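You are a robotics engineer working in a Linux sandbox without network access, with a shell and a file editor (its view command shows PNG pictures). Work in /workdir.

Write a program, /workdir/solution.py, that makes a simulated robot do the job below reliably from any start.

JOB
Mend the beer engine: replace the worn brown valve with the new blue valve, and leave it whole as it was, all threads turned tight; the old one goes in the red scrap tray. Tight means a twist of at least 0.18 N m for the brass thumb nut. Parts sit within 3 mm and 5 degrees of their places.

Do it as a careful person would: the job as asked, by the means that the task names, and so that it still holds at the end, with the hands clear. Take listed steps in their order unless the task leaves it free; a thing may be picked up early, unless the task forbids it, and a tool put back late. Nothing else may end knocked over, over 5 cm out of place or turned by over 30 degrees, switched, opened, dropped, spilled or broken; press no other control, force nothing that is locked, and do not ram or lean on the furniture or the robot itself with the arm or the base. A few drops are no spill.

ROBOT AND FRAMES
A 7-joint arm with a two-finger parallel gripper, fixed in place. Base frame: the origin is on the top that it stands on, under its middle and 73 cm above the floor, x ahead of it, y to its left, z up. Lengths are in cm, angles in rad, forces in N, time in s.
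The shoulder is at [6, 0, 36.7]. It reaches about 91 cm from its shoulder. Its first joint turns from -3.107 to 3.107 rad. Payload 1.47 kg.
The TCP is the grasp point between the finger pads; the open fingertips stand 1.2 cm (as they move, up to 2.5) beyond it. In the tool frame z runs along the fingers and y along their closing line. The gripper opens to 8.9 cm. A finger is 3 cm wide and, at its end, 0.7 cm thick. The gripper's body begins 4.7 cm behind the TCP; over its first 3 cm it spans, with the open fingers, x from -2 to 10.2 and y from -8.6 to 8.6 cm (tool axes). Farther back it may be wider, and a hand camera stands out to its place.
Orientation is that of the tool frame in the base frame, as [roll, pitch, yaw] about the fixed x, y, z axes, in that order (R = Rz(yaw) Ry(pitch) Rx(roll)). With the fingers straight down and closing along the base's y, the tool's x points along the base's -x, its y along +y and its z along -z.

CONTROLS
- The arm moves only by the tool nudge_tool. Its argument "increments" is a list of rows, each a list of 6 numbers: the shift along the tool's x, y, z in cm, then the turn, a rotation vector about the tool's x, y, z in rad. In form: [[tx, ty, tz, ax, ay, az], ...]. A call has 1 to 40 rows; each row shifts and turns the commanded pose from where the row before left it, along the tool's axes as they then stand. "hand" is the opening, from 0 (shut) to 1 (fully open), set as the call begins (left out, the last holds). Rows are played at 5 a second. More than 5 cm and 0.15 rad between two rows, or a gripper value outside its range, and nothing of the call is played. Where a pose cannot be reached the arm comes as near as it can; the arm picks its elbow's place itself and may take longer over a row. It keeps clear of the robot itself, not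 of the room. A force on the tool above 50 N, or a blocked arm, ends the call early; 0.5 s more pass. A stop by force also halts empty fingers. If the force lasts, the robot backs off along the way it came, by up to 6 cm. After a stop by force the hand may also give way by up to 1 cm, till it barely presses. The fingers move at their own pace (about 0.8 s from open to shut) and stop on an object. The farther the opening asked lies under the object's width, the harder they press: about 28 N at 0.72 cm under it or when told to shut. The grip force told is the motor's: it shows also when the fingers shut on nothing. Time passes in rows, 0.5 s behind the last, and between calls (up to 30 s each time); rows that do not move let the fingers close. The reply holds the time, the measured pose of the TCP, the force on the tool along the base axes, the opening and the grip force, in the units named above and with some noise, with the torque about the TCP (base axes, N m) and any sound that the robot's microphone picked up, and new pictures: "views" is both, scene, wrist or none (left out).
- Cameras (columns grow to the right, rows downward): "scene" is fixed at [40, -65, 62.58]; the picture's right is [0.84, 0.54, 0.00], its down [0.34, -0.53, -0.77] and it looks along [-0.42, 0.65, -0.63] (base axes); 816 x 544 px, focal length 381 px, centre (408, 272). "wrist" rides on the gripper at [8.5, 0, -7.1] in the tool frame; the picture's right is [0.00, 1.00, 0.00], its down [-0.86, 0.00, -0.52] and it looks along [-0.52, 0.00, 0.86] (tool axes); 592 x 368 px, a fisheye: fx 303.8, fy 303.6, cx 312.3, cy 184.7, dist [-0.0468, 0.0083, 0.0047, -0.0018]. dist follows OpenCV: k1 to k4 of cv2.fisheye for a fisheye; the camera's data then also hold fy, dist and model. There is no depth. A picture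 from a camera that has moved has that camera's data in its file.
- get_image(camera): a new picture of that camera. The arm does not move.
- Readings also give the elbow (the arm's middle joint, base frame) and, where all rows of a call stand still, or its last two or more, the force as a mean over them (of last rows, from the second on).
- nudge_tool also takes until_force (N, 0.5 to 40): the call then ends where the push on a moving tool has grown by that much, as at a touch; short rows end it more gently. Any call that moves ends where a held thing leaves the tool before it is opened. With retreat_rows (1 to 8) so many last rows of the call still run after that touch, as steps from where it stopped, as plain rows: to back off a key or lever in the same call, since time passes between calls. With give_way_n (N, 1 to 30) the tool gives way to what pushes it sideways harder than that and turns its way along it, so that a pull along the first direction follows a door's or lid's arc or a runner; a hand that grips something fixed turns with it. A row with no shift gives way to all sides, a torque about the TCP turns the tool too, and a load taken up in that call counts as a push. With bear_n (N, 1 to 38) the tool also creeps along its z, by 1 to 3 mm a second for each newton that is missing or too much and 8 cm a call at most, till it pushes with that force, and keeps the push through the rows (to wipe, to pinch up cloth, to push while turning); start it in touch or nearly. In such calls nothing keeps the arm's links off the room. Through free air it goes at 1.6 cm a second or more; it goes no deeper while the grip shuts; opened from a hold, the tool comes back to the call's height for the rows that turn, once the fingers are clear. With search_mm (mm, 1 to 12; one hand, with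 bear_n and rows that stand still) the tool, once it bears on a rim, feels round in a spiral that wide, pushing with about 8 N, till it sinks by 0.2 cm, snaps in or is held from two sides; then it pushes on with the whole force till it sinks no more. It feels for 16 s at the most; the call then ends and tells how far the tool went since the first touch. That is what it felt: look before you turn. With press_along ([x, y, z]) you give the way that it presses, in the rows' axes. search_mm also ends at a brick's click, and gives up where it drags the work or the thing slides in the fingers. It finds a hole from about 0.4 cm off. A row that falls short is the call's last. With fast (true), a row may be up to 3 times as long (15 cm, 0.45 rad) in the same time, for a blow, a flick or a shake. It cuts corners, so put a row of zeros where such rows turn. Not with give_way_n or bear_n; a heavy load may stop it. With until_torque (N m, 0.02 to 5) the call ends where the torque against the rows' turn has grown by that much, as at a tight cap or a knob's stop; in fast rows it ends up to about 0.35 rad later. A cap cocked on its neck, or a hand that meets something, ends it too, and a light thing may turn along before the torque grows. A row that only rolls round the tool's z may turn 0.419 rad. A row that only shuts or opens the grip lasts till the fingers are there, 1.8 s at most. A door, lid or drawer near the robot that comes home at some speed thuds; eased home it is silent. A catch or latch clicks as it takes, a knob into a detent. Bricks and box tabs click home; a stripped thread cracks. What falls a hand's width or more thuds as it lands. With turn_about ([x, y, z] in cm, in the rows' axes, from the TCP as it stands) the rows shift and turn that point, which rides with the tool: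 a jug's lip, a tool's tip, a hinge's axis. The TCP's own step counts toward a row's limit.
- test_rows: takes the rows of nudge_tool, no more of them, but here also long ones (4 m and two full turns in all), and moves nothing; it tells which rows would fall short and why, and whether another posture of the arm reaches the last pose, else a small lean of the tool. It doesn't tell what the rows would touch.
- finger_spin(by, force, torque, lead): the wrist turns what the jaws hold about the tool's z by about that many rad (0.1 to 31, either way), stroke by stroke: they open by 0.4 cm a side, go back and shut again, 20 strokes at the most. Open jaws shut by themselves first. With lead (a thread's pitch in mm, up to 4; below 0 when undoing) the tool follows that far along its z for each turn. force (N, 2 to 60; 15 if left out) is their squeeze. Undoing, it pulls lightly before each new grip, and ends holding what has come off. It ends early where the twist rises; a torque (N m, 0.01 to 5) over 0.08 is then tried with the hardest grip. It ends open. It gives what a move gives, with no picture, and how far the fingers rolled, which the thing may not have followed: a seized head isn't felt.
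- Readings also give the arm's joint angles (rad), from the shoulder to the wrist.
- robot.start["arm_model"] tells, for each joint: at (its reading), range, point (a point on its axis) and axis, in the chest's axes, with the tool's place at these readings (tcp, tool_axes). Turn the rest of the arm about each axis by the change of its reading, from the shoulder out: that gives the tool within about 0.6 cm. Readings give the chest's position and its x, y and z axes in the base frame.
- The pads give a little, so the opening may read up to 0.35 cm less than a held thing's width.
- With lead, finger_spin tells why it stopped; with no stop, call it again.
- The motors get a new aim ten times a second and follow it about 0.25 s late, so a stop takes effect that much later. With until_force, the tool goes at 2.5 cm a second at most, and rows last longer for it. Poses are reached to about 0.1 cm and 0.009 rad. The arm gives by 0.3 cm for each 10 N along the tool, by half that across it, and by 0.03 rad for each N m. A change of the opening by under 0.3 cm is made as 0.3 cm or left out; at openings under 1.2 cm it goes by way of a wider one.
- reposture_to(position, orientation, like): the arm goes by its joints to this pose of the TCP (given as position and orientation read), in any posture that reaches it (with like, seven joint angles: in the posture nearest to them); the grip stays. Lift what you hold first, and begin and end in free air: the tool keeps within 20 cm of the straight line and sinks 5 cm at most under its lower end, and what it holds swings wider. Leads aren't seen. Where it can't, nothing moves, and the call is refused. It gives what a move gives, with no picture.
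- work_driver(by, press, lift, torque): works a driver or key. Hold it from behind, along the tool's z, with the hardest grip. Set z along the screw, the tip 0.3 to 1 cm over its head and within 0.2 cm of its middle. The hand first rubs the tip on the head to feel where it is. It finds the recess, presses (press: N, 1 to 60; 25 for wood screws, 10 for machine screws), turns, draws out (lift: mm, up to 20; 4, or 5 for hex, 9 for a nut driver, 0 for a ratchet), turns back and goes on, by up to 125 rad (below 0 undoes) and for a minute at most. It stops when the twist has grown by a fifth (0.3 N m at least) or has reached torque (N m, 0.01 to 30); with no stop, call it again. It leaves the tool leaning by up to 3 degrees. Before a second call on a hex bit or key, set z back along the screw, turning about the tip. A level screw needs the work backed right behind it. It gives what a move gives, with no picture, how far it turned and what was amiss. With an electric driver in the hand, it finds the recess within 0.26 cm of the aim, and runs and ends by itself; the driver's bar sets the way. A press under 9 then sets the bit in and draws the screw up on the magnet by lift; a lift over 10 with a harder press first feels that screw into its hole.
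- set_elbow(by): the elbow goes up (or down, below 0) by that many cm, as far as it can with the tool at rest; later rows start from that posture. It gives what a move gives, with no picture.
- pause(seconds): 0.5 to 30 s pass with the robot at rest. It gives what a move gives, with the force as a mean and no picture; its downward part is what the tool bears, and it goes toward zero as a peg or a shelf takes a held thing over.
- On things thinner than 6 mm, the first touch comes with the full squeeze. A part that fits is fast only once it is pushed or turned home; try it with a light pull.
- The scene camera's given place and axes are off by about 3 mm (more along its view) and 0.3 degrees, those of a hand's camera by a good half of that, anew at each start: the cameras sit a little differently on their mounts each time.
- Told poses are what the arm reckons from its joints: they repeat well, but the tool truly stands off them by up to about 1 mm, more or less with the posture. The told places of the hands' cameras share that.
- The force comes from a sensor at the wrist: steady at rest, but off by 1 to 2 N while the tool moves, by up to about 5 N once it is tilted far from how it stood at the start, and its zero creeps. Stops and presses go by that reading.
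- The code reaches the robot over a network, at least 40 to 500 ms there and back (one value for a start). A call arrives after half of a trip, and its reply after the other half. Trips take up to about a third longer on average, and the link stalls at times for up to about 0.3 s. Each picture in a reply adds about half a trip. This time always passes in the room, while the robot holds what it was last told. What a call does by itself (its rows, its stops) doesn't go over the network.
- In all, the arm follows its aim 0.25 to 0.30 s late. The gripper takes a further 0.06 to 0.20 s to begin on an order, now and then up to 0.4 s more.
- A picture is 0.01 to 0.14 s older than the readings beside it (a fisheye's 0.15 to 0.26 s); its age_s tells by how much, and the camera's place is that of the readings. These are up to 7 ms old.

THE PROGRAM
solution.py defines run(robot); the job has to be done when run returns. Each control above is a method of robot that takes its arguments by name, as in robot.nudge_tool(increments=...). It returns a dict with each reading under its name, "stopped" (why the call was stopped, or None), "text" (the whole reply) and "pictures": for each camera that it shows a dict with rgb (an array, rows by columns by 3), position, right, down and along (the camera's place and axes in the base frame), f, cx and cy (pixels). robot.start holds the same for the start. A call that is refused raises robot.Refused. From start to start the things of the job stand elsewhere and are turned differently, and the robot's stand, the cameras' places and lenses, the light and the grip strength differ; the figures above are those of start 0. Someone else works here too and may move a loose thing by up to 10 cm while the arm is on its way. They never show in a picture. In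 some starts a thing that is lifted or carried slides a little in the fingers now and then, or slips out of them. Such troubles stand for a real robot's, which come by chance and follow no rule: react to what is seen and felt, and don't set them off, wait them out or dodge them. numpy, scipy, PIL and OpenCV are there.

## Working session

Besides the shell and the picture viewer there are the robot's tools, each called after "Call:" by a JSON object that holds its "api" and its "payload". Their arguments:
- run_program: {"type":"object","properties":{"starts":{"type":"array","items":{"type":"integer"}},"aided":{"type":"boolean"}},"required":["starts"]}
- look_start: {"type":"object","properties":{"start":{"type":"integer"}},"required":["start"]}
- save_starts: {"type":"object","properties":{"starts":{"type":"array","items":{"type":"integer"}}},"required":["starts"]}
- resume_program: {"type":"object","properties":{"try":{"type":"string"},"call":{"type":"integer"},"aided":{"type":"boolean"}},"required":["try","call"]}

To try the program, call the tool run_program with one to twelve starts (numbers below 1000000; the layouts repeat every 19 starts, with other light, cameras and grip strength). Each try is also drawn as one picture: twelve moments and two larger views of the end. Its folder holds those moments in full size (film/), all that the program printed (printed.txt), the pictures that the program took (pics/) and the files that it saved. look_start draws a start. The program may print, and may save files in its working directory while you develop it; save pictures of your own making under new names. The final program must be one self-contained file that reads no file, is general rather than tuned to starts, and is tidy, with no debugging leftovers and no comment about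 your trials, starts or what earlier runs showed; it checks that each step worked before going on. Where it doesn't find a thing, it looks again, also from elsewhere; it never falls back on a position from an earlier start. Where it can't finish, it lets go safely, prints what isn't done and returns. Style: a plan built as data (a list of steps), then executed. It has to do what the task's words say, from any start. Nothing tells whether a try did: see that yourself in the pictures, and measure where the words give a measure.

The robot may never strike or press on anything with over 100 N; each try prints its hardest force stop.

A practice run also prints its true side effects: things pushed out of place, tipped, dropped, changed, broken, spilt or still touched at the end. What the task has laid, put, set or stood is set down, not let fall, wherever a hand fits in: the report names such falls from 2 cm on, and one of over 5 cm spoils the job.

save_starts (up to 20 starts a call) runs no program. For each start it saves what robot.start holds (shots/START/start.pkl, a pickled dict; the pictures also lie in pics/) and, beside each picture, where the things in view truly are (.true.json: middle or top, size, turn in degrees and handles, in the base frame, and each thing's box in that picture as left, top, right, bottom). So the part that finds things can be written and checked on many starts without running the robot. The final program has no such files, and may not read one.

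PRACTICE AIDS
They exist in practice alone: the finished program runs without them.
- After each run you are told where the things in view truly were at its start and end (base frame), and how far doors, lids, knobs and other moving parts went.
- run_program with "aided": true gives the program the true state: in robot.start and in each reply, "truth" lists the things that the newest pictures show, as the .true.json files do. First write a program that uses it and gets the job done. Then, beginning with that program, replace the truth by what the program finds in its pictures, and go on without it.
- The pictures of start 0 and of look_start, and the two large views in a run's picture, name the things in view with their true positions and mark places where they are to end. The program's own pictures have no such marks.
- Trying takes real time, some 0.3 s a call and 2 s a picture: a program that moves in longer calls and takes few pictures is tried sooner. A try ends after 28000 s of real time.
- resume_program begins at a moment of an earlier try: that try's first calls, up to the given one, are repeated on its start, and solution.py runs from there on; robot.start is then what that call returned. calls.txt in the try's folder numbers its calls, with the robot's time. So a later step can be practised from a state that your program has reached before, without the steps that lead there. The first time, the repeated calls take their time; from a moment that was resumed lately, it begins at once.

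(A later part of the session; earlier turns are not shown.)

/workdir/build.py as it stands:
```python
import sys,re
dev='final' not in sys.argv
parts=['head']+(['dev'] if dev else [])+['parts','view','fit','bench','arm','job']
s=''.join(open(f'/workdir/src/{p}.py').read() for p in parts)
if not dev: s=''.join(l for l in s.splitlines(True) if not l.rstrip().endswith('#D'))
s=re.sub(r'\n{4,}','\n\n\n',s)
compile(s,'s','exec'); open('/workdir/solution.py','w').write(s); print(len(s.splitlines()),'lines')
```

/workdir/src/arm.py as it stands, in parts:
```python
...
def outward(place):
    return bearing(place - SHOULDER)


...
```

```bash
cd /workdir && cat src/view.py src/fit.py src/bench.py
```

```text
# ---------------------------------------------------------------- pictures

def sample(image, pixels):
    """Bilinear values of an image at pixel places; zero outside it."""
    flat = pixels.reshape(-1, 2).astype(np.float32)
    count = len(flat)
    flat = np.pad(flat, ((0, -count % 1024), (0, 0))).reshape(-1, 1024, 2)
    values = cv2.remap(image, flat, None, cv2.INTER_LINEAR)
    return values.reshape(-1, *image.shape[2:])[:count].reshape(pixels.shape[:-1] + image.shape[2:])


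def blur(image, sigma):
    return cv2.GaussianBlur(image, (0, 0), sigma)


def tint(rgb, colour):
    """How strongly pixels show a colour, from 0 to 1, whatever their brightness."""
    r, g, b = np.moveaxis(rgb, -1, 0)
    top = np.maximum(np.maximum(r, g), b) + 0.04
    if colour == "brass":
        value = (np.minimum(r, g) - b - 0.7 * np.maximum(0.72 * r - g, 0) - 2 * np.maximum(g - 1.05 * r, 0)) / top * 2.2
    elif colour == "brown":
        value = (r - b) / top * 2.0
    elif colour == "blue":
        value = ((b - r) / top - 0.2) * 3.0 * (b > g)
    else:
        value = ((r - g) / top - 0.3) * 4.0 * (g - b < 0.35 * (r - b))
    return np.clip(value, 0, 1).astype(np.float32)


class View:
    """A picture and its camera. `mount` is the camera's shift and turn off its told place, in its own axes."""

    def __init__(self, picture, mount=None):
        self.picture = picture
        self.rgb = picture["rgb"].astype(np.float32) / 255
        self.remount(np.zeros(6) if mount is None else mount)
        self._edges = None

    def remount(self, mount):
        told = np.array([self.picture[name] for name in ("right", "down", "along")], float)
        self.eye = np.array(self.picture["position"], float) + mount[:3] @ told
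        self.axes = turn(mount[3:]).T @ told

    def project(self, points):
        lens = self.picture
        x, y, z = np.moveaxis((points - self.eye) @ self.axes.T, -1, 0)
        if "dist" in lens:
            off = np.maximum(np.hypot(x, y), 1e-9)
            angle = np.minimum(np.arctan2(off, z), 1.4)
            scale = angle * np.polyval([*lens["dist"][::-1], 1.0], angle * angle) / off
        else:
            scale = 1 / np.maximum(z, 1e-3)
        return np.stack([lens["cx"] + lens["f"] * x * scale,
                         lens["cy"] + lens.get("fy", lens["f"]) * y * scale], -1)

    def inside(self, pixels, border=3):
        rows, columns = self.rgb.shape[:2]
        u, v = pixels[..., 0], pixels[..., 1]
        within = (u > border) & (u < columns - 1 - border) & (v > border) & (v < rows - 1 - border)
        if "dist" in self.picture:
            within &= np.hypot(u - self.picture["cx"], v - self.picture["cy"]) < 0.95 * self.picture["f"]
        return within

    def colours(self, points):
        return sample(self.rgb, self.project(points))

    def scale(self, point):
        """Pixels per cm at a point."""
        return self.picture["f"] / np.linalg.norm(point - self.eye)

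    @property
    def edges(self):
        """For each pixel the edge's direction, as a doubled angle, with a length that levels off at 1."""
        if self._edges is None:
            soft = blur(np.sqrt(self.rgb + 0.01), 1.0)
            gx, gy = (cv2.Sobel(soft, cv2.CV_32F, dx, 1 - dx) / 8 for dx in (1, 0))
            xx, yy, xy = (gx * gx).mean(-1), (gy * gy).mean(-1), (gx * gy).mean(-1)
            floor = max(0.006 ** 2, 4 * float(np.median(xx + yy)))
            self._edges = np.stack([xx - yy, 2 * xy], -1) / (xx + yy + floor)[..., None]
        return self._edges


def engine_guesses(views, centre, half, count=3):
    """Likely places of the engine, best first, as (place, yaw): two brass spots with the dark gland between."""
    step = 0.33
    points = lattice(centre, half, step, NUT_TOP - 0.5)
    best, turns = np.zeros(points.shape[:2]), np.zeros(points.shape[:2])
    for view in views:
        pixels = view.project(points)
        rgb = sample(blur(view.rgb, 0.7), pixels)
        brass = tint(rgb, "brass")
        spots = np.sqrt(np.clip(blur(brass, 0.6 / step) - blur(brass, 2.0 / step), 0, 1)) * view.inside(pixels)
        light = np.log(rgb.mean(-1) + 0.03)
        dark = np.clip(blur(light, 2.0 / step) - blur(light, 0.7 / step), 0, 0.3)
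        for yaw in np.arange(0, np.pi, np.pi / 36):
            arm = heading(yaw)[:2] * ROD_X / step
            ends = [ndimage.shift(spots, side * arm, order=1) for side in (1, -1)]
            score = np.minimum(*ends) * (0.15 + dark) * np.clip(1 - 1.5 * spots, 0, 1)
            turns[score > best] = yaw
            best = np.maximum(best, score)
    guesses = []
    for _ in range(count):
        cell = np.unravel_index(np.argmax(best), best.shape)
        guesses.append((at_height(points[cell], 0), turns[cell]))
        best[np.linalg.norm(points - points[cell], axis=-1) < 6] = 0
    return guesses


# ---------------------------------------------------------------- finding parts by their outlines
# A pose is [x, y, z of the foot, yaw, lean about x, lean about y].

def pose_at(place, z, yaw=0.0):
    return np.array([place[0], place[1], z, yaw, 0.0, 0.0])


def axes_of(pose):
    return turn([pose[4], pose[5], 0]) @ turn([0, 0, pose[3]])


def placed(points, pose):
    return points @ axes_of(pose).T + pose[:3]


def outline(kind, pose, eye):
    """Points on the part's visible edges and the edges' directions, in the part's own axes."""
    eye = (eye - pose[:3]) @ axes_of(pose)
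    facing, points, along = bearing(eye), [], []

    def arc(x, radius, z, angles):
        points.append(radius * heading(angles) + [x, 0, z])
        along.append(heading(angles + np.pi / 2))

    def line(start, end, count):
        points.append(np.linspace(start, end, count))
        along.append(np.tile(unit(np.subtract(end, start)), (count, 1)))

    def half_seen(radius):
        return np.arccos(min(radius / max(np.hypot(*eye[:2]), 1e-6), 1))

    for x, radius, z in kind.rings:
        arc(x, radius, z, np.linspace(0, 2 * np.pi, 24 if radius < 0.7 else 48, endpoint=False))
    for radius, z in kind.skirts:
        arc(0, radius, z, facing + np.linspace(-1, 1, 20) * half_seen(radius))
    for radius, low, high in kind.flanks:
        for side in (1, -1):
            foot = radius * heading(facing + side * half_seen(radius))
            line(foot + low * UP, foot + high * UP, int(3 * (high - low)) + 2)
    if kind.slab:
        x, y, z = kind.slab
        for side in (1, -1):
            line([0.3 - x, side * y, z], [x - 0.3, side * y, z], 30)
            line([side * x, 0.3 - y, z], [side * x, y - 0.3, z], 16)
    return np.concatenate(points), np.concatenate(along)


def edge_normals(view, points, along):
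    pixels = view.project(points)
    run = unit(view.project(points + 0.02 * along) - pixels)
    return pixels, np.stack([-run[..., 1], run[..., 0]], -1)


def likeness(view, kind, pose, shifts=np.zeros((1, 3))):
    """For each shift of the pose, how much of the part's outline and colour the picture shows there: 0 to 1."""
    points, along = outline(kind, pose, view.eye)
    pixels, normals = edge_normals(view, placed(points, pose) + shifts[:, None], along @ axes_of(pose).T)
    edges = sample(view.edges, pixels)
    nx, ny = normals[..., 0], normals[..., 1]
    agree = (edges[..., 0] * (nx * nx - ny * ny) + edges[..., 1] * 2 * nx * ny) * view.inside(pixels)
    score = np.maximum(agree, -0.3).mean(1)
    if kind.paint:
        colour, radius, z = kind.paint
        band = placed(radius * heading(np.arange(12) * np.pi / 6) + z * UP, pose)
        rgb = view.colours(band + shifts[:, None])
        shown = tint(rgb, colour)
        if colour == "brass":
            shown = np.maximum(shown, 0.5 * (rgb[..., :2].min(-1) > 0.93))
        score *= np.clip(0.3 + 1.4 * shown.mean(1), 0, 1)
    return score


def refine(view, kind, pose, slack):
    """Fits the outline to the picture's edges. `slack` is how far each of the pose's numbers may be off."""
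    start, pose, slack = pose, pose.copy(), np.asarray(slack, float)
    free = np.flatnonzero(slack)
    soft = blur(view.rgb, 0.6)
    for reach in (4.0, 3.0, 2.0, 1.5, 1.5):
        points, along = outline(kind, pose, view.eye)
        pixels, normals = edge_normals(view, placed(points, pose), along @ axes_of(pose).T)
        offsets = np.arange(-reach - 1, reach + 1.01, 0.25)
        profile = sample(soft, pixels[:, None] + offsets[:, None] * normals[:, None])
        slope = np.linalg.norm(ndimage.gaussian_filter1d(profile, 2.0, axis=1, order=1, mode="nearest"), axis=-1)
        middle = slope[:, 1:-1]
        crest = (middle >= slope[:, :-2]) & (middle > slope[:, 2:]) & (np.abs(offsets[1:-1]) <= reach)
        merit = crest * middle * np.exp(-0.5 * (offsets[1:-1] / reach) ** 2)
        rows, k = np.arange(len(points)), merit.argmax(1) + 1
        before, peak, after = slope[rows, k - 1], slope[rows, k], slope[rows, k + 1]
        found = offsets[k] + 0.125 * (before - after) / np.minimum(before - 2 * peak + after, -1e-9)
        seen = (merit.max(1) > 0) & view.inside(pixels)
        found = np.where(seen, found, 0)
        strength = seen * peak ** 2 / (peak ** 2 + 0.004 ** 2)
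        effect = np.stack([((view.project(placed(points, pose + 1e-3 * np.eye(6)[i])) - pixels) * normals).sum(1) * 1e3
                           for i in free], 1)
        prior, step = np.diag(slack[free] ** -2.0), np.zeros(len(free))
        for _ in range(6):
            weight = strength / (1 + ((found - effect @ step) / (0.4 * reach)) ** 2) ** 2
            step = np.linalg.solve(effect.T @ (effect * weight[:, None]) + prior,
                                   effect.T @ (weight * found) + prior @ (start - pose)[free])
        pose[free] += step
    return pose


def locate(view, kind, pose, half):
    """The best place of a standing part within `half` of a pose, and its likeness."""
    step = 1.5 / view.scale(pose[:3] + kind.height * UP)
    shifts = lattice([0, 0], half, step).reshape(-1, 3)
    scores = np.concatenate([likeness(view, kind, pose, some) for some in np.array_split(shifts, len(shifts) // 4000 + 1)])
    pose = pose + np.r_[shifts[scores.argmax()], 0, 0, 0]
    pose = refine(view, kind, pose, [0.5, 0.5, 0, 0.2 if kind.slab else 0, 0, 0])
    return pose, float(likeness(view, kind, pose)[0])


def locate_turned(view, kind, pose, half):
    """Like `locate`, for a part that may also have been turned."""
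    if not kind.slab:
        return locate(view, kind, pose, half)
    if kind.rings:
        pose = locate(view, replace(kind, slab=(), rings=kind.rings[:2]), pose, half)[0]
        half = 0.3
    turned = [pose + [0, 0, 0, yaw, 0, 0] for yaw in np.arange(-np.pi / 2, np.pi / 2, np.pi / 36)]
    shifts = lattice([0, 0], half, max(half / 8, 0.15)).reshape(-1, 3)
    return locate(view, kind, max(turned, key=lambda each: likeness(view, kind, each, shifts).max()), half)


def sightings(view, kind, centre, half):
    """Where the picture shows a standing thing of a coloured kind: (pose, likeness) for each patch of its colour."""
    colour, _, z = kind.paint
    step = kind.radius / 5
    points = lattice(centre, half, step, z)
    shown = blur(tint(view.colours(points), colour), 3.0)
    peaks = np.argwhere((shown == ndimage.maximum_filter(shown, 11)) & (shown > 0.2))
    peaks = sorted(map(tuple, peaks), key=lambda cell: -shown[cell])[:6]
    return [locate_turned(view, kind, pose_at(points[cell], 0), max(kind.radius * 0.7, 2.0)) for cell in peaks]


def calibrate(close, far, nuts):
    """From views of the two nuts on the engine: the camera's mount and the nuts' places."""
    marks = []
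    for view, noise in [(view, 0.3) for view in close] + [(view, 0.8) for view in far]:
        for which, nut in enumerate(nuts):
            pose, score = locate(view, NUT, pose_at(nut, NUT.home), 0.9)
            if score > 0.35:
                marks.append((view, noise, which, view.project(at_height(pose, NUT_TOP))))
    if len(marks) < 8:
        raise Trouble("the nuts cannot be made out from enough sides")

    def misses(x):
        for view in close + far:
            view.remount(x[:6])
        pixels = [(view.project(at_height(x[6 + 2 * which:], x[10])) - pixel) / noise for view, noise, which, pixel in marks]
        return np.r_[np.ravel(pixels), x[:3] / 0.3, x[3:6] / 0.005, (x[10] - NUT_TOP) / 0.03,
                     (apart(x[6:8], x[8:10]) - 2 * ROD_X) / 0.01]

    guess = np.r_[np.zeros(6), nuts[0][:2], nuts[1][:2], NUT_TOP]
    fit = least_squares(misses, guess, x_scale=[1, 1, 1, 0.02, 0.02, 0.02, 1, 1, 1, 1, 1], loss="soft_l1").x
    note('calib', len(marks), np.sqrt(np.mean(misses(fit) ** 2)), fit[10])  #D
    misses(fit)
    return fit[:6], (fit[6:8], fit[8:10])


# ---------------------------------------------------------------- the bench

def box_points(x0, x1, y0, y1, z, step=0.8):
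    """Points over a level rectangle."""
    x, y = np.meshgrid(*(np.linspace(a, b, int((b - a) / step) + 2) for a, b in ((x0, x1), (y0, y1))))
    return np.stack([x.ravel(), y.ravel(), np.full(x.size, z)], 1)


def disc_points(radius, z):
    rim = radius * heading(np.linspace(0, 2 * np.pi, int(radius * 8) + 4, endpoint=False))
    return np.concatenate([rim, rim / 2]) + z * UP


def top_points(kind):
    """Points over the top of a thing, in its own axes."""
    if kind is TRAY:
        x, y, z = kind.slab
        points = box_points(-x, x, -y, y, z, 0.4)
        return points[(np.abs(points[:, 0]) > x - 0.5) | (np.abs(points[:, 1]) > y - 0.5)]
    points = [disc_points(radius, z) + [x, 0, 0] for x, radius, z in kind.rings]
    if kind.slab:
        x, y, z = kind.slab
        points.append(box_points(-x, x, -y, y, z))
    return np.concatenate(points)


class Bench:
    """The engine's fixed frame, the leaflet and the bare bench round them, from a set of views."""
    CELL = 0.33
    HALF = 45.0

    def __init__(self, frame, views):
        self.frame = frame
        self.cells = lattice([0, 0], self.HALF, self.CELL)
        points = placed(self.cells, frame)
        logs = [np.log(blur(view.colours(points), 1.2) + 0.02) for view in views]
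        open_views = [self._in_sight(view, points) for view in views]
        self.leaflet = self._find_leaflet(logs, open_views)
        self.bare = self._find_bare(logs, open_views, points)
        self.room = ndimage.distance_transform_edt(np.pad(self.bare, 1))[1:-1, 1:-1] * self.CELL
        self.fixtures = np.concatenate([placed(self._engine_points(), frame), placed(self._leaflet_points(), frame),
                                        box_points(STAND[0], STAND[1], -STAND[2], STAND[2], STAND[3], 1.2)])

    def _in_sight(self, view, points):
        """Which cells a view shows that neither the engine nor the fingers hide."""
        hidden = np.zeros(view.rgb.shape[:2], np.uint8)
        hidden[int(view.picture["cy"] + 0.12 * view.picture["f"]):] = 1
        for x, y, z in ((10.3, 6.3, 0.5), (6.5, 3.3, NUT_TOP), (1.0, 1.0, 14.7)):
            block = np.concatenate([box_points(-x, x, -y, y, level, 2.0) for level in (0, z)])
            hull = cv2.convexHull(view.project(placed(block, self.frame)).round().astype(np.int32))
            cv2.fillConvexPoly(hidden, hull, 1)
        pixels = view.project(points)
        return view.inside(pixels, 8) & (sample(hidden, pixels) == 0)

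    def _find_leaflet(self, logs, open_views):
        """The leaflet's foot, where the bench gives way to something pale: (side, middle x, y at x = 0, slope)."""
        steps, counts = 0, 0
        for log, seen in zip(logs, open_views):
            both = np.roll(seen, 3, 1) & np.roll(seen, -3, 1)
            steps = steps + both * np.clip(np.roll(log[..., 2], -3, 1) - np.roll(log[..., 2], 3, 1), -0.5, 0.5)
            counts = counts + both
        steps, x = steps / np.maximum(counts, 1), self.cells[:, 0, 0]
        best, leaflet = 0.08, None
        for side in (1, -1):
            for slope in np.arange(-0.3, 0.301, 0.02):
                for y in np.arange(7.0, 22.0, self.CELL):
                    columns = np.round((side * y + slope * x - x[0]) / self.CELL).astype(int)
                    along = ndimage.uniform_filter1d(side * steps[np.arange(len(x)), columns],
                                                     int(LEAFLET_WIDTH / self.CELL), mode="constant")
                    if along.max() > best:
                        best, leaflet = along.max(), (side, x[along.argmax()], side * y, slope)
        return leaflet

    def behind_leaflet(self, local):
        """Whether places in the engine's frame lie on or behind the leaflet."""
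        if self.leaflet is None:
            return np.zeros(local.shape[:-1], bool)
        side, middle, y, slope = self.leaflet
        return ((side * (local[..., 1] - y - slope * local[..., 0]) > -0.5)
                & (np.abs(local[..., 0] - middle) < LEAFLET_WIDTH / 2 + 2))

    def _find_bare(self, logs, open_views, points):
        """Cells that some view shows as plain and of the bench's own colour."""
        beyond = np.maximum(np.abs(self.cells[..., 0]) - 10, np.abs(self.cells[..., 1]) - 6)
        near, bare = (beyond > 0.7) & (beyond < 5) & ~self.behind_leaflet(self.cells), False
        hues = [log - log.mean(-1, keepdims=True) for log in logs]
        own = np.median(np.concatenate([hue[near & seen] for hue, seen in zip(hues, open_views)]), 0)
        for log, hue, seen in zip(logs, hues, open_views):
            rough = np.hypot(*np.gradient(log.mean(-1), self.CELL))
            bare = bare | (seen & (np.linalg.norm(hue - own, axis=-1) < 0.17) & (rough < 0.25))
        on_stand = (points[..., 0] < STAND[1] + 2) & (np.abs(points[..., 1]) < STAND[2] + 2)
        bare &= (beyond > 0.3) & ~self.behind_leaflet(self.cells) & ~on_stand
        patches, _ = ndimage.label(ndimage.binary_opening(bare, iterations=2))
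        return np.isin(patches, np.unique(patches[near])) & (patches > 0)

    @staticmethod
    def _engine_points():
        return np.concatenate([box_points(-10, 10, -6, 6, 0.6), box_points(-6, 6, -3.1, 3.1, 2.2),
                               box_points(-0.5, 0.5, -6.3, 6.3, 1.9), disc_points(2.3, 2.9),
                               *(disc_points(0.3, ROD_TOP) + [side * ROD_X, 0, 0] for side in (1, -1))])

    def _leaflet_points(self):
        if self.leaflet is None:
            return np.zeros((0, 3))
        side, middle, y, slope = self.leaflet
        x, back, _ = box_points(middle - LEAFLET_WIDTH / 2 - 1, middle + LEAFLET_WIDTH / 2 + 1, 0, 13, 0).T
        return np.stack([x, y + slope * x + side * back, back / np.tan(LEAFLET_LEAN) + 0.3], 1)

    def local(self, points):
        return (points - at_height(self.frame, 0)) @ axes_of(self.frame)

    def room_at(self, points):
        """How far the bare bench goes on round these places."""
        cells = (self.local(points)[..., :2] - self.cells[0, 0, :2]) / self.CELL
        return ndimage.map_coordinates(self.room, np.moveaxis(cells, -1, 0), order=1)
```

```bash
cd /workdir && sed -i 's/    return bearing(place - SHOULDER)/    return bearing(place[:2] - SHOULDER[:2])/' src/arm.py && python3 build.py && cat dv.py && cat mont.py && ls runs | tail -20
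```

```text
1314 lines
"dev helpers"
import pickle,glob,json,numpy as np,cv2
def shot(i):
    s=pickle.load(open(f'/workdir/shots/{i}/start.pkl','rb')); T=[]
    for c in ('scene','wrist'):
        t=json.load(open(f'/workdir/shots/{i}/pics/000_{c}.true.json')); T+=t if isinstance(t,list) else t.get('things',t)
    return s,T
def survey(s):
    L=pickle.load(open(glob.glob(f'/workdir/runs/01[123]_start{s}/log.pkl')[0],'rb'))
    R=[r for r in L if 'wrist' in r['pictures']]
    return R,[t for r in L for t in r['truth']]
def th(T,n): 
    x=[t for t in T if t['name']==n]
    return x[0] if x else None
def grid(ims,cols,out):
    h=max(i.shape[0] for i in ims); w=max(i.shape[1] for i in ims)
    ims=[np.pad(i,((0,h-i.shape[0]),(0,w-i.shape[1]),(0,0))) for i in ims]
    while len(ims)%cols: ims.append(np.zeros_like(ims[0]))
    cv2.imwrite(out,np.vstack([np.hstack(ims[r:r+cols]) for r in range(0,len(ims),cols)]))
def load(*parts):
    g={}
    exec(compile('\n'.join(open(f'/workdir/src/{p}.py').read() for p in parts),'sol','exec'),g); 
    return type('M',(),{k:(staticmethod(v) if callable(v) and not isinstance(v,type) else v) for k,v in g.items() if not k.startswith('__')})
import sys,cv2,numpy as np
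# mont.py out cols scale [crop x0,y0,x1,y1] files
out,cols,sc=sys.argv[1],int(sys.argv[2]),float(sys.argv[3]); fs=sys.argv[4:]
crop=None
if ',' in fs[0]: crop=[int(v) for v in fs[0].split(',')]; fs=fs[1:]
ims=[]
for f in fs:
    im=cv2.imread(f)
    if crop: im=im[crop[1]:crop[3],crop[0]:crop[2]]
    im=cv2.resize(im,None,fx=sc,fy=sc,interpolation=cv2.INTER_CUBIC if sc>=1 else cv2.INTER_AREA)
    if ims: im=cv2.resize(im,(ims[0].shape[1],ims[0].shape[0]))
    cv2.putText(im,f.split('/')[-1][:-4],(4,14),0,0.5,(0,255,255),1)
    ims.append(im)
while len(ims)%cols: ims.append(np.zeros_like(ims[0]))
cv2.imwrite(out,np.vstack([np.hstack(ims[r:r+cols]) for r in range(0,len(ims),cols)]))
012_start11
012_start12
012_start13
012_start14
012_start3
012_start4
012_start5
012_start6
012_start7
012_start8
012_start9
013_start15
013_start16
013_start17
013_start18
017_start0
017_start5
018_start0
018_start12
018_start4
```

Call:
{"api": "run_program", "payload": {"starts": [4,0,12], "aided": true}}

```text
start 4: the program ran to its end; ended at 274 s after 162 calls; force stops 0; side effects: engine nut is still touched; picture: runs/019_start4/film.png
truly, at the start (base frame, cm): blue valve middle [51.0, 2.4, 1.2], turned -24.0 degrees; clear barrel middle [35.0, 5.7, 6.2], turned 0.0 degrees; piston middle [35.0, 5.7, 8.7], turned 0.0 degrees; top plate middle [35.0, 5.7, 11.4], turned 0.0 degrees; brass thumb nut middle [30.4, 5.7, 12.1], turned 0.0 degrees; brass thumb nut middle [39.6, 5.7, 12.1], turned 0.0 degrees; scrap tray top [63.0, 9.2, 0.4], turned 0.0 degrees
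truly, at the end (base frame, cm): blue valve middle [51.0, 2.4, 1.2], turned -24.0 degrees; clear barrel middle [35.0, 5.7, 6.2], turned 0.0 degrees; piston middle [35.0, 5.7, 8.7], turned 0.0 degrees; top plate middle [35.0, 5.7, 11.4], turned 0.0 degrees; brass thumb nut middle [44.6, -5.6, 0.8], turned 71.0 degrees; brass thumb nut middle [39.6, 5.7, 12.7], turned -47.0 degrees; scrap tray top [63.0, 9.2, 0.4], turned 0.0 degrees; leaflet middle [41.8, 30.6, 13.3], turned -1.0 degrees; red scrap tray middle [63.0, 9.2, 1.4], turned 0.0 degrees
Stopped: the far nut is caught. Not done: unscrew far nut; remove top plate; remove piston; remove barrel; scrap old valve; fit_valve new valve; fit_barrel barrel; fit_piston piston; fit_plate top plate; run_on far nut; run_on near nut; tighten near nut; tighten far nut; withdraw

start 0: the program ran to its end; ended at 143 s after 76 calls; force stops 0; side effects: engine nut is still touched; picture: runs/019_start0/film.png
truly, at the start (base frame, cm): blue valve middle [4.4, -20.5, 1.2], turned -26.0 degrees; clear barrel middle [5.7, -35.0, 6.2], turned -90.0 degrees; piston middle [5.7, -35.0, 8.7], turned -90.0 degrees; top plate middle [5.7, -35.0, 11.4], turned -90.0 degrees; brass thumb nut middle [5.7, -30.4, 12.1], turned -90.0 degrees; brass thumb nut middle [5.7, -39.6, 12.1], turned -90.0 degrees; scrap tray top [4.9, -52.2, 0.4], turned -2.0 degrees; red scrap tray middle [4.9, -52.2, 1.4], turned -2.0 degrees
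truly, at the end (base frame, cm): blue valve middle [4.4, -20.5, 1.2], turned -26.0 degrees; clear barrel middle [5.7, -35.0, 6.2], turned -90.0 degrees; piston middle [5.7, -35.0, 8.7], turned -90.0 degrees; top plate middle [5.7, -35.0, 11.4], turned -90.0 degrees; brass thumb nut middle [5.7, -30.4, 12.7], turned -42.0 degrees; brass thumb nut middle [5.7, -39.6, 12.1], turned -90.0 degrees; scrap tray top [4.9, -52.2, 0.4], turned -2.0 degrees; red scrap tray middle [4.9, -52.2, 1.4], turned -2.0 degrees; leaflet middle [29.4, -42.2, 13.3], turned -88.0 degrees
Stopped: the near nut is caught. Not done: unscrew near nut; unscrew far nut; remove top plate; remove piston; remove barrel; scrap old valve; fit_valve new valve; fit_barrel barrel; fit_piston piston; fit_plate top plate; run_on far nut; run_on near nut; tighten near nut; tighten far nut; withdraw

start 12: the program ran to its end; ended at 178 s after 95 calls; force stops 0; side effects: engine nut on the floor; picture: runs/019_start12/film.png
truly, at the start (base frame, cm): blue valve middle [23.7, -21.0, 1.2], turned -73.0 degrees; clear barrel middle [24.3, -35.0, 6.2], turned 90.0 degrees; piston middle [24.3, -35.0, 8.7], turned 90.0 degrees; top plate middle [24.3, -35.0, 11.4], turned 90.0 degrees; brass thumb nut middle [24.3, -39.6, 12.1], turned 90.0 degrees; brass thumb nut middle [24.3, -30.4, 12.1], turned 90.0 degrees; scrap tray top [25.6, -9.2, 0.4], turned 106.0 degrees; red scrap tray middle [25.6, -9.2, 1.4], turned 106.0 degrees
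truly, at the end (base frame, cm): blue valve middle [23.7, -21.0, 1.2], turned -73.0 degrees; clear barrel middle [24.3, -35.0, 6.2], turned 90.0 degrees; piston middle [24.3, -35.0, 8.7], turned 90.0 degrees; top plate middle [24.3, -35.0, 11.4], turned 90.0 degrees; brass thumb nut middle [24.3, -39.6, 12.1], turned 90.0 degrees; brass thumb nut middle [104.0, -45.1, -71.5], turned -105.0 degrees; scrap tray top [25.6, -9.2, 0.4], turned 106.0 degrees; leaflet middle [2.6, -35.6, 13.3], turned 87.0 degrees; red scrap tray middle [25.6, -9.2, 1.4], turned 106.0 degrees
truly, parts that move: orange gas valve turns from 0 (shut) to 90 (open) degrees: 0 at the start, 0 to 0 on the way, 0 at the end
Stopped: the arm cannot get across. Not done: unscrew near nut; unscrew far nut; remove top plate; remove piston; remove barrel; scrap old valve; fit_valve new valve; fit_barrel barrel; fit_piston piston; fit_plate top plate; run_on far nut; run_on near nut; tighten near nut; tighten far nut; withdraw
```

```bash
cd /workdir && for s in 4 0 12; do echo "--- $s"; cat runs/019_start$s/log.txt; done
```

```text
--- 4
0 0s == find_engine
3 5s sight [35.37 5.28 0.00] 0.00 (([30.72 5.32] 0.68) ([39.98 5.33] 0.65))
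3 5s == measure_engine
8 12s sight [36.01 5.66 0.00] 0.00 (([30.71 5.79] 0.81) ([39.96 5.75] 0.90))
25 42s calib 16 0.62 12.90
25 42s calib 16 0.89 12.90
25 42s mount [0.04 0.14 0.40 -0.002 0.002 0.001] frame [35.06 5.67 0.00 -0.001 0.00 0.00]
25 42s == survey_bench
27 45s seek new valve [51.14 2.33 0.00 0.00 0.00 0.00] 0.94
27 45s seek tray [62.95 9.15 0.00 -0.009 0.00 0.00] 0.87
27 45s leaflet (1 6.27 15.58 -0.04) ((new valve [51.14 2.33 0.00 0.00 0.00 0.00]) (tray [62.95 9.15 0.00 -0.009 0.00 0.00]))
27 45s == unscrew near nut
36 57s see near nut [30.48 5.68 11.40 -0.001 0.00 0.00] 0.86 moved [0.02 -0.002] T(-0.08 0.02 z11.4 t0 y0.0)
44 65s see near nut [30.45 5.67 11.40 -0.001 0.00 0.00] 0.86 moved [-0.03 -0.011] T(-0.05 0.03 z11.4 t0 y0.0)
52 75s break -0.02
53 78s stroke 0 [-0.32 0.45 0.87] [-2.12 2.84 1.33] 0.01 [30.45 5.69 14.28] 2.80 T(-0.08 0.02 z11.5 t0 y-96.0)
57 86s stroke 1 [-0.77 0.70 0.42] [-0.20 -0.24 -0.07] -0.02 [30.45 5.69 14.35] 2.76 T(-0.08 0.02 z11.5 t0 y167.0)
61 95s stroke 2 [-0.50 0.48 0.18] [-1.09 2.42 -0.08] -0.03 [30.43 5.72 14.52] 2.73 T(-0.08 0.02 z11.6 t0 y71.0)
65 104s stroke 3 [-0.80 0.47 0.49] [-1.74 2.46 0.06] -0.03 [30.41 5.71 14.57] 2.76 T(-0.08 0.02 z11.7 t0 y-25.0)
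69 113s stroke 4 [-1.00 0.87 0.49] [-2.12 2.45 0.08] -0.04 [30.44 5.71 14.73] 2.80 T(-0.08 0.02 z11.8 t0 y-121.0)
73 122s stroke 5 [-0.85 0.69 0.26] [-1.92 1.92 -0.24] -0.04 [30.45 5.69 14.84] 2.80 T(-0.08 0.02 z11.8 t0 y144.0)
75 124s tug 5.50
79 133s stroke 6 [-0.82 0.86 0.58] [-1.40 2.70 0.05] -0.04 [30.42 5.71 14.95] 2.76 T(-0.08 0.02 z11.9 t0 y47.0)
81 135s tug 5.50
85 144s stroke 7 [-0.04 0.86 0.16] [-1.92 2.41 0.02] -0.04 [30.46 5.69 15.10] 2.73 T(-0.08 0.02 z12.0 t0 y-50.0)
87 146s tug 6.31
91 155s stroke 8 [-0.74 0.60 0.32] [-0.20 0.30 -0.33] -0.01 [30.50 5.70 15.28] 2.76 T(-0.08 0.02 z12.1 t0 y-145.0)
93 157s tug 0.85
94 157s hold near nut [0.020 0.00 3.28] seen [-0.019 -0.019 3.25] w 2.76 H[0.10 -0.03 3.24]t1
95 158s park near nut [9.80 -11.20 0.00] 0.00 3
100 172s track near nut slid [-0.03 0.06 -0.011] 0.85 H[-0.016 0.002 3.24]t1
102 176s down near nut [44.73 -5.63 -0.12 -0.003 -0.001 -0.003] False [0.40 0.10 0.10] T(-0.13 0.03 z0.0 t0 y70.0)
104 178s == unscrew far nut
111 185s see far nut [39.68 5.67 11.40 -0.001 0.00 0.00] 0.87 moved [0.02 0.000] T(-0.08 0.03 z11.4 t0 y0.0)
115 189s see far nut [39.67 5.69 11.40 -0.001 0.00 0.00] 0.84 moved [-0.011 0.02] T(-0.07 0.01 z11.4 t0 y0.0)
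123 200s break -0.01
124 202s stroke 0 [-0.62 0.45 0.34] [-0.70 3.72 0.91] -0.02 [39.60 5.73 14.30] 2.80 T(-0.08 0.03 z11.5 t0 y-96.0)
128 212s stroke 1 [-0.98 1.07 0.23] [0.93 4.04 -0.04] -0.04 [39.65 5.69 14.39] 2.80 T(-0.08 0.03 z11.5 t0 y168.0)
132 220s stroke 2 [-0.29 0.25 0.29] [0.51 3.76 0.00] -0.03 [39.62 5.72 14.52] 2.76 T(-0.08 0.03 z11.6 t0 y72.0)
136 229s stroke 3 [-0.82 0.81 0.39] [-0.87 3.88 0.11] -0.04 [39.61 5.70 14.66] 2.73 T(-0.08 0.03 z11.7 t0 y-24.0)
140 238s stroke 4 [-0.96 0.74 0.47] [-0.82 2.87 -0.19] -0.03 [39.58 5.75 14.70] 2.76 T(-0.08 0.03 z11.8 t0 y-119.0)
144 247s stroke 5 [-0.68 0.44 0.38] [0.16 3.55 -0.03] -0.03 [39.62 5.73 14.88] 2.80 T(-0.08 0.03 z11.8 t0 y144.0)
146 249s tug 4.81
150 258s stroke 6 [0.04 0.12 0.13] [0.06 3.66 -0.19] -0.03 [39.60 5.73 14.99] 2.80 T(-0.08 0.03 z11.9 t0 y49.0)
152 261s tug 4.81
156 270s stroke 7 [-0.89 0.56 0.20] [0.13 3.85 -0.03] -0.03 [39.61 5.74 15.11] 2.76 T(-0.08 0.03 z12.0 t0 y-48.0)
158 272s tug 2.46
159 272s hold far nut [-0.12 0.00 3.12] seen [-0.25 -0.010 3.25] w 2.76 H[-0.03 -0.05 3.11]t0
160 273s TROUBLE the far nut is caught
--- 0
0 0s == find_engine
3 3s sight [5.34 -35.31 0.00] 1.57 (([5.51 -39.77] 0.64) ([5.40 -30.72] 0.68))
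3 3s == measure_engine
7 9s sight [6.45 -34.91 0.00] 1.57 (([5.79 -39.42] 0.91) ([5.77 -30.35] 0.77))
24 43s calib 16 1.24 12.90
24 43s calib 16 0.64 12.90
24 43s mount [0.02 -0.016 -0.48 0.000 0.004 0.002] frame [5.68 -35.00 0.00 -1.57 0.00 0.00]
24 43s == survey_bench
26 47s seek new valve [4.38 -20.50 0.00 0.00 0.00 0.00] 0.96
26 47s seek tray [4.79 -52.14 0.00 -0.04 0.00 0.00] 0.86
26 47s leaflet (1 7.26 13.93 0.06) ((new valve [4.38 -20.50 0.00 0.00 0.00 0.00]) (tray [4.79 -52.14 0.00 -0.04 0.00 0.00]))
26 47s == unscrew near nut
31 56s see near nut [5.68 -30.42 11.40 -1.57 0.00 0.00] 0.79 moved [0.005 -0.018] T(0.02 0.02 z11.4 t0 y-90.0)
35 61s see near nut [5.69 -30.38 11.40 -1.57 0.00 0.00] 0.79 moved [0.003 0.04] T(0.01 -0.02 z11.4 t0 y-90.0)
43 74s break 0.02
44 77s stroke 0 [-0.41 -0.39 0.48] [1.08 -2.00 0.09] -0.02 [5.71 -30.39 14.31] 2.73 T(0.02 0.02 z11.5 t0 y174.0)
48 86s stroke 1 [-0.32 -0.33 0.31] [2.83 -0.78 -1.62] -0.01 [5.77 -30.35 14.44] 2.75 T(0.02 0.02 z11.5 t0 y78.0)
52 96s stroke 2 [-0.12 -0.25 0.10] [2.53 -0.66 -0.19] -0.03 [5.73 -30.37 14.55] 2.81 T(0.02 0.02 z11.6 t0 y-18.0)
56 106s stroke 3 [-0.44 -0.25 0.010] [2.87 -0.06 0.00] -0.02 [5.72 -30.39 14.63] 2.75 T(0.02 0.02 z11.7 t0 y-115.0)
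60 115s stroke 4 [0.21 0.21 0.35] [2.71 -0.66 -1.22] -0.02 [5.74 -30.37 14.80] 2.73 T(0.02 0.02 z11.8 t0 y148.0)
64 125s stroke 5 [0.49 0.56 0.45] [3.12 0.43 1.31] -0.01 [5.74 -30.34 14.95] 2.73 T(0.02 0.02 z11.8 t0 y53.0)
66 127s tug 4.91
70 137s stroke 6 [-0.08 -0.17 0.12] [2.74 -0.27 -0.010] -0.01 [5.72 -30.38 15.02] 2.75 T(0.02 0.02 z11.9 t0 y-43.0)
72 140s tug 1.97
73 140s hold near nut [-0.05 0.00 3.10] seen [-0.14 0.006 3.18] w 2.75 H[-0.02 -0.001 3.11]t0
74 141s TROUBLE the near nut is caught
--- 12
0 0s == find_engine
3 8s sight [24.81 -34.32 0.00] 1.57 (([24.58 -39.36] 0.55) ([24.58 -30.11] 0.73))
3 8s == measure_engine
7 16s sight [24.58 -35.40 0.00] 1.57 (([24.42 -39.74] 0.90) ([24.43 -30.62] 0.74))
24 48s calib 16 0.85 12.90
24 48s calib 16 0.76 12.90
24 48s mount [-0.003 0.04 0.012 -0.002 0.002 0.001] frame [24.37 -35.05 0.00 -1.57 0.00 0.00]
24 48s == survey_bench
26 52s seek new valve [23.73 -21.03 0.00 0.00 0.00 0.00] 0.96
26 52s seek tray [25.73 -9.49 0.00 -1.29 0.00 0.00] 0.88
26 52s leaflet (-1 0.99 -12.61 -0.04) ((new valve [23.73 -21.03 0.00 0.00 0.00 0.00]) (tray [25.73 -9.49 0.00 -1.29 0.00 0.00]))
26 52s == unscrew near nut
36 66s see near nut [24.35 -30.44 11.40 -1.57 0.00 0.00] 0.80 moved [-0.02 0.007] T(-0.05 0.04 z11.4 t0 y90.0)
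40 71s see near nut [24.33 -30.45 11.40 -1.57 0.00 0.00] 0.66 moved [-0.02 -0.009] T(-0.03 0.05 z11.4 t0 y90.0)
48 82s break -0.04
49 84s stroke 0 [-0.43 -1.06 0.04] [0.97 -0.44 1.00] 0.02 [24.36 -30.39 14.36] 2.73 T(-0.05 0.04 z11.5 t0 y-6.0)
53 94s stroke 1 [-0.19 -1.09 -0.06] [2.97 -0.89 0.02] -0.03 [24.36 -30.37 14.44] 2.76 T(-0.05 0.04 z11.5 t0 y-101.0)
57 103s stroke 2 [-0.23 -0.63 0.00] [0.74 -1.32 -0.79] -0.02 [24.35 -30.39 14.54] 2.79 T(-0.05 0.04 z11.6 t0 y162.0)
61 113s stroke 3 [-0.28 -0.80 0.09] [0.77 -1.65 -3.01] 0.02 [24.37 -30.40 14.68] 2.76 T(-0.05 0.04 z11.7 t0 y66.0)
65 123s stroke 4 [-0.22 -1.28 -0.08] [1.58 -2.05 -2.97] -0.01 [24.36 -30.38 14.81] 2.73 T(-0.05 0.04 z11.8 t0 y-31.0)
69 132s stroke 5 [-0.21 -0.70 -0.09] [1.28 -1.40 -2.04] -0.03 [24.36 -30.37 14.94] 2.76 T(-0.05 0.04 z11.8 t0 y-127.0)
71 135s tug 5.24
75 144s stroke 6 [-0.14 -0.80 -0.04] [-0.69 0.29 1.05] -0.02 [24.34 -30.43 15.09] 2.79 T(-0.05 0.04 z11.9 t0 y137.0)
77 146s tug 6.14
81 155s stroke 7 [-0.25 -0.29 -0.07] [0.67 -0.19 0.26] -0.02 [24.36 -30.40 15.20] 2.79 T(-0.05 0.04 z12.0 t0 y40.0)
83 158s tug 5.50
87 167s stroke 8 [-0.30 -0.67 0.11] [0.34 0.10 -0.28] 0.00 [24.32 -30.34 15.34] 2.76 T(-0.05 0.04 z12.0 t0 y-56.0)
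89 169s tug 0.51
90 169s hold near nut [-0.06 0.00 3.29] seen [-0.10 -0.007 3.30] w 2.76 H[-0.03 -0.002 3.25]t0
91 171s park near nut [14.00 8.40 0.00] 0.00 3
93 177s !! heard: thud, thud
93 177s !! stopped in row 19: the held thing left the tool; the commanded pose is now the measured one
93 177s TROUBLE the arm cannot get across
```

View /workdir/runs/019_start12/film.png

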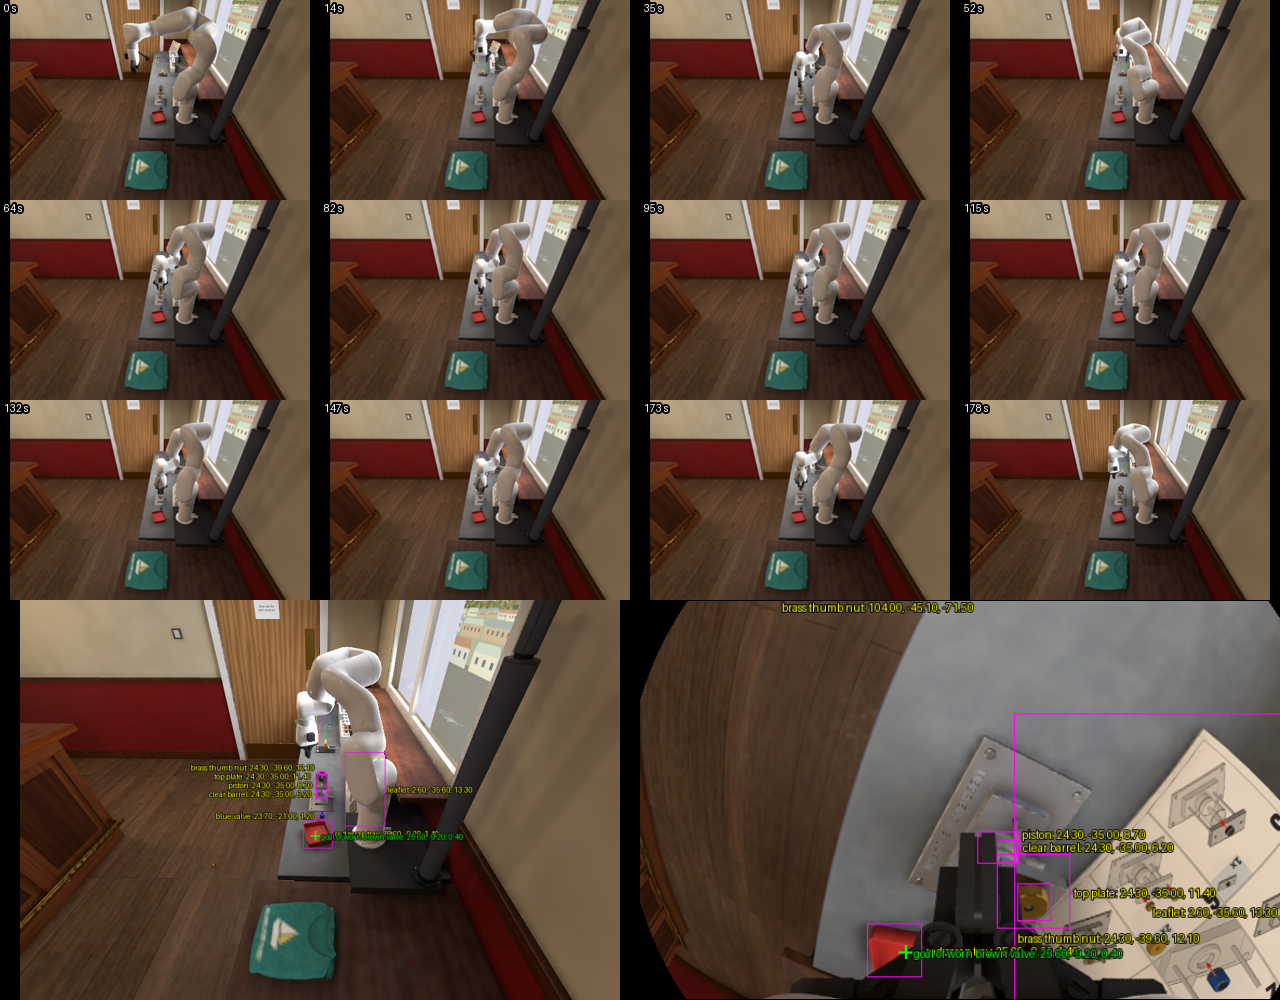

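```bash
cd /workdir && cat > lg.py <<'E'
import sys,pickle,numpy as np
def load(run):
    L=[]
    with open(f'/workdir/runs/{run}/log.pkl','rb') as f:
        while True:
            try: L.append(pickle.load(f))
            except EOFError: break
    return L
if __name__=='__main__':
    L=load(sys.argv[1]); a,b=int(sys.argv[2]),int(sys.argv[3]); nm=sys.argv[4] if len(sys.argv)>4 else None
    for d in L:
        if a<=d['n']<=b:
            name,k=d['call']; inc=np.array(k.get('increments',[[0]*6]))
            o={x:(round(y,2) if isinstance(y,float) else y) for x,y in k.items() if x!='increments'}
            print(d['n'],name[:5],len(inc),np.round(inc.sum(0),2).tolist(),o,'->',d.get('clock'),d.get('position'),np.round(d.get('orientation',[0]),3).tolist(),'F',d.get('wrist_force'),d.get('mean force',''),'T',d.get('ft_torque'),'w',d.get('width'),d.get('grasp_force'),(d.get('stopped') or '')[:60])
            if nm=='text': print(d['text'])
            elif nm: print('    ',[(t['centre'],t.get('tilt')) for t in d.get('truth',[]) if nm in t['name']])
E
python3 lg.py 019_start12 86 95 nut; echo; python3 lg.py 019_start0 63 75; echo;  python3 lg.py 019_start4 154 161; python3 lg.py 019_start12 93 93 text
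```

```text
86 nudge 1 [0.0, 0.0, 0.0, 0.0, 0.0, 0.0] {'hand': 0.0} -> 163.7 [24.31, -30.41, 15.24] [-3.138, 0.0, 2.955] F [-0.1, -1.4, 0.2] [0.06, -0.67, 0.09] T [-0.08, 0.07, -0.01] w 2.76 28.1 
     [([24.3, -39.6, 12.1], 0), ([24.3, -30.4, 12.7], 0)]
87 nudge 12 [0.0, 0.0, -0.07, 0.0, 0.0, -4.6] {} -> 166.8 [24.32, -30.34, 15.34] [-3.142, 0.0, 1.269] F [0.7, 0.1, -0.3]  T [-0.06, 0.01, 0.0] w 2.76 28.3 
     [([24.3, -39.6, 12.1], 0), ([24.3, -30.4, 12.8], 0)]
88 nudge 4 [0.0, 0.0, -0.2, 0.0, 0.0, 0.0] {} -> 168.3 [24.33, -30.35, 15.48] [-3.142, 0.0, 1.267] F [0.5, 0.2, -0.5] [0.39, 0.31, -0.53] T [-0.03, 0.07, 0.0] w 2.76 28.0 
     [([24.3, -39.6, 12.1], 0), ([24.3, -30.4, 13.0], 0)]
89 nudge 1 [0.0, 0.0, 0.2, 0.0, 0.0, 0.0] {} -> 169.2 [24.31, -30.37, 15.35] [-3.142, 0.0, 1.267] F [0.2, 0.4, -0.2]  T [-0.06, 0.03, 0.0] w 2.76 27.6 
     [([24.3, -39.6, 12.1], 0), ([24.3, -30.4, 12.8], 0)]
90 get_i 1 [0, 0, 0, 0, 0, 0] {'camera': 'wrist'} -> None None [0] F None  T None w None None 
     [([24.3, -39.6, 12.1], 0), ([24.3, -30.4, 12.8], 0)]
91 nudge 4 [0.0, 0.0, -1.68, 0.0, 0.0, 0.0] {'until_force': 10} -> 171.1 [24.32, -30.37, 17.09] [-3.142, 0.0, 1.267] F [0.6, 0.2, -0.3]  T [-0.03, 0.09, -0.01] w 2.76 27.9 
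     [([24.3, -39.6, 12.1], 0), ([24.3, -30.4, 14.6], 0)]
92 nudge 3 [0.0, 0.0, -3.2, 0.0, 0.0, 0.0] {} -> 172.8 [24.3, -30.37, 20.23] [-3.142, 0.002, 1.267] F [0.4, 0.3, -0.5]  T [-0.05, 0.05, 0.0] w 2.76 28.1 
     [([24.3, -39.6, 12.1], 0), ([24.2, -30.4, 17.7], 0)]
93 nudge 22 [7.12, 12.74, 0.0, 0.0, 0.0, 2.84] {} -> 177.1 [31.36, -45.92, 20.23] [-3.138, 0.004, -1.106] F [0.1, 0.4, 0.4]  T [-0.05, 0.02, -0.01] w 0.0 22.2 stopped in row 19: the held thing left the tool; the command
     [([24.3, -39.6, 12.1], 0), ([81.5, -43.8, -63.1], 94)]
94 get_i 1 [0, 0, 0, 0, 0, 0] {'camera': 'wrist'} -> None None [0] F None  T None w None None 
     [([24.3, -39.6, 12.1], 0), ([96.4, -43.6, -67.8], 98)]
95 get_i 1 [0, 0, 0, 0, 0, 0] {'camera': 'scene'} -> None None [0] F None  T None w None None 
     [([24.3, -39.6, 12.1], 0), ([100.9, -46.6, -70.7], 138)]

63 nudge 1 [0.0, 0.0, 0.0, 0.0, 0.0, 0.0] {'hand': 0.0} -> 121.4 [5.65, -30.39, 14.88] [3.14, 0.0, 2.402] F [0.9, 1.2, 0.4] [0.47, 0.63, 0.44] T [0.04, -0.04, 0.01] w 2.73 28.0 
64 nudge 12 [0.0, 0.0, -0.07, 0.0, 0.0, -4.6] {} -> 124.6 [5.74, -30.34, 14.95] [3.14, -0.002, 0.718] F [3.1, 0.5, 1.3]  T [-0.01, -0.03, -0.01] w 2.73 27.7 
65 nudge 4 [0.0, 0.0, -0.2, 0.0, 0.0, 0.0] {} -> 126.2 [5.74, -30.34, 14.96] [3.14, -0.002, 0.718] F [3.5, -2.5, -4.9] [3.41, -2.45, -4.92] T [-0.01, -0.02, -0.01] w 2.73 28.0 
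66 nudge 1 [0.0, 0.0, 0.2, 0.0, 0.0, 0.0] {} -> 127.2 [5.74, -30.34, 14.95] [3.14, -0.002, 0.718] F [3.3, 0.2, 1.1]  T [0.05, -0.02, -0.01] w 2.73 27.8 
67 nudge 1 [0.0, 0.0, 0.0, 0.0, 0.0, 0.0] {'hand': 0.43} -> 128.7 [5.66, -30.43, 14.94] [3.14, -0.002, 0.718] F [0.0, 0.1, 0.0] [0.95, 0.12, 0.26] T [0.01, 0.0, 0.02] w 3.75 0.1 
68 nudge 14 [0.0, 0.0, 0.0, 0.0, 0.0, 4.6] {} -> 132.3 [5.66, -30.37, 14.94] [-3.14, 0.0, 2.398] F [0.1, -0.2, -0.1] [-0.04, -0.03, -0.09] T [0.04, 0.01, 0.01] w 3.75 0.0 
69 nudge 1 [0.0, 0.0, 0.0, 0.0, 0.0, 0.0] {'hand': 0.0} -> 133.7 [5.65, -30.39, 14.95] [-3.14, 0.0, 2.4] F [-0.3, -0.4, 0.1] [-0.12, -0.2, 0.03] T [0.03, -0.01, 0.02] w 2.75 28.2 
70 nudge 12 [0.0, 0.0, -0.07, 0.0, 0.0, -4.6] {} -> 136.9 [5.72, -30.38, 15.02] [3.14, 0.002, 0.718] F [2.7, -0.3, -0.1]  T [-0.02, -0.02, -0.01] w 2.75 27.2 
71 nudge 4 [0.0, 0.0, -0.2, 0.0, 0.0, 0.0] {} -> 138.5 [5.72, -30.38, 15.02] [3.14, 0.0, 0.722] F [3.2, -1.9, -2.1] [3.09, -1.93, -2.06] T [-0.02, 0.02, -0.01] w 2.75 27.9 
72 nudge 1 [0.0, 0.0, 0.2, 0.0, 0.0, 0.0] {} -> 139.6 [5.72, -30.39, 15.01] [-3.14, 0.0, 0.722] F [3.2, -0.6, 0.0]  T [0.08, 0.04, -0.01] w 2.75 28.0 
73 get_i 1 [0, 0, 0, 0, 0, 0] {'camera': 'wrist'} -> None None [0] F None  T None w None None 
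74 nudge 4 [0.0, 0.0, -1.64, 0.0, 0.0, 0.0] {'until_force': 10} -> 141.4 [5.72, -30.39, 15.03] [-3.142, 0.0, 0.722] F [0.4, 0.0, 0.2]  T [0.03, 0.04, 0.04] w 2.75 28.2 stopped in row 3: the force on the tool changed by as much a
75 get_i 1 [0, 0, 0, 0, 0, 0] {'camera': 'wrist'} -> None None [0] F None  T None w None None 

154 nudge 14 [0.0, 0.0, 0.0, 0.0, 0.0, 4.6] {} -> 265.6 [39.63, 5.58, 15.06] [-3.14, 0.0, -2.133] F [0.3, 0.2, -0.1] [0.27, 0.25, 0.03] T [-0.03, 0.03, -0.01] w 3.81 0.0 
155 nudge 1 [0.0, 0.0, 0.0, 0.0, 0.0, 0.0] {'hand': 0.0} -> 266.8 [39.6, 5.6, 15.05] [-3.141, 0.0, -2.131] F [-1.3, 1.3, 0.3] [-0.62, 0.81, 0.23] T [0.0, 0.05, 0.0] w 2.76 28.0 
156 nudge 12 [0.0, 0.0, -0.07, 0.0, 0.0, -4.6] {} -> 269.8 [39.61, 5.74, 15.11] [3.14, -0.007, 2.472] F [0.4, 4.1, 0.0]  T [0.01, 0.03, -0.03] w 2.76 27.3 
157 nudge 4 [0.0, 0.0, -0.2, 0.0, 0.0, 0.0] {} -> 271.2 [39.61, 5.74, 15.11] [3.139, -0.007, 2.473] F [2.0, 4.3, -2.3] [1.95, 4.49, -2.43] T [0.07, 0.03, -0.01] w 2.76 27.6 
158 nudge 1 [0.0, 0.0, 0.2, 0.0, 0.0, 0.0] {} -> 272.0 [39.62, 5.74, 15.11] [3.139, -0.007, 2.473] F [1.3, 4.4, 0.1]  T [0.01, 0.09, -0.02] w 2.76 28.1 
159 get_i 1 [0, 0, 0, 0, 0, 0] {'camera': 'wrist'} -> None None [0] F None  T None w None None 
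160 nudge 4 [0.0, 0.0, -1.59, 0.0, 0.0, 0.0] {'until_force': 10} -> 273.3 [39.62, 5.74, 15.12] [3.142, -0.009, 2.476] F [-1.3, 2.2, 0.8]  T [0.0, 0.04, -0.02] w 2.76 28.0 stopped in row 3: the force on the tool changed by as much a
161 get_i 1 [0, 0, 0, 0, 0, 0] {'camera': 'wrist'} -> None None [0] F None  T None w None None 
93 nudge 22 [7.12, 12.74, 0.0, 0.0, 0.0, 2.84] {} -> 177.1 [31.36, -45.92, 20.23] [-3.138, 0.004, -1.106] F [0.1, 0.4, 0.4]  T [-0.05, 0.02, -0.01] w 0.0 22.2 stopped in row 19: the held thing left the tool; the command
clock: 177.1
position: [31.36, -45.92, 20.23]
orientation: [-3.138, 0.004, -1.106]
wrist_force: [0.1, 0.4, 0.4]
ft_torque: [-0.05, 0.02, -0.01]
width: 0.0
grasp_force: 22.2
joint angles: [-0.572, 0.387, -0.532, 1.977, 0.264, 0.848, -0.141]
elbow: [17.41, -10.52, 62.11]
joints allow a turn about the tool's z of: [3.665, -3.142]
chest position: [0.03, 0.03, 36.67]
chest axes: [[1.0, 0.0, 0.0], [0.0, 1.0, 0.0], [0.0, 0.0, 1.0]]
heard: thud, thud
stopped in row 19: the held thing left the tool; the commanded pose is now the measured one
```

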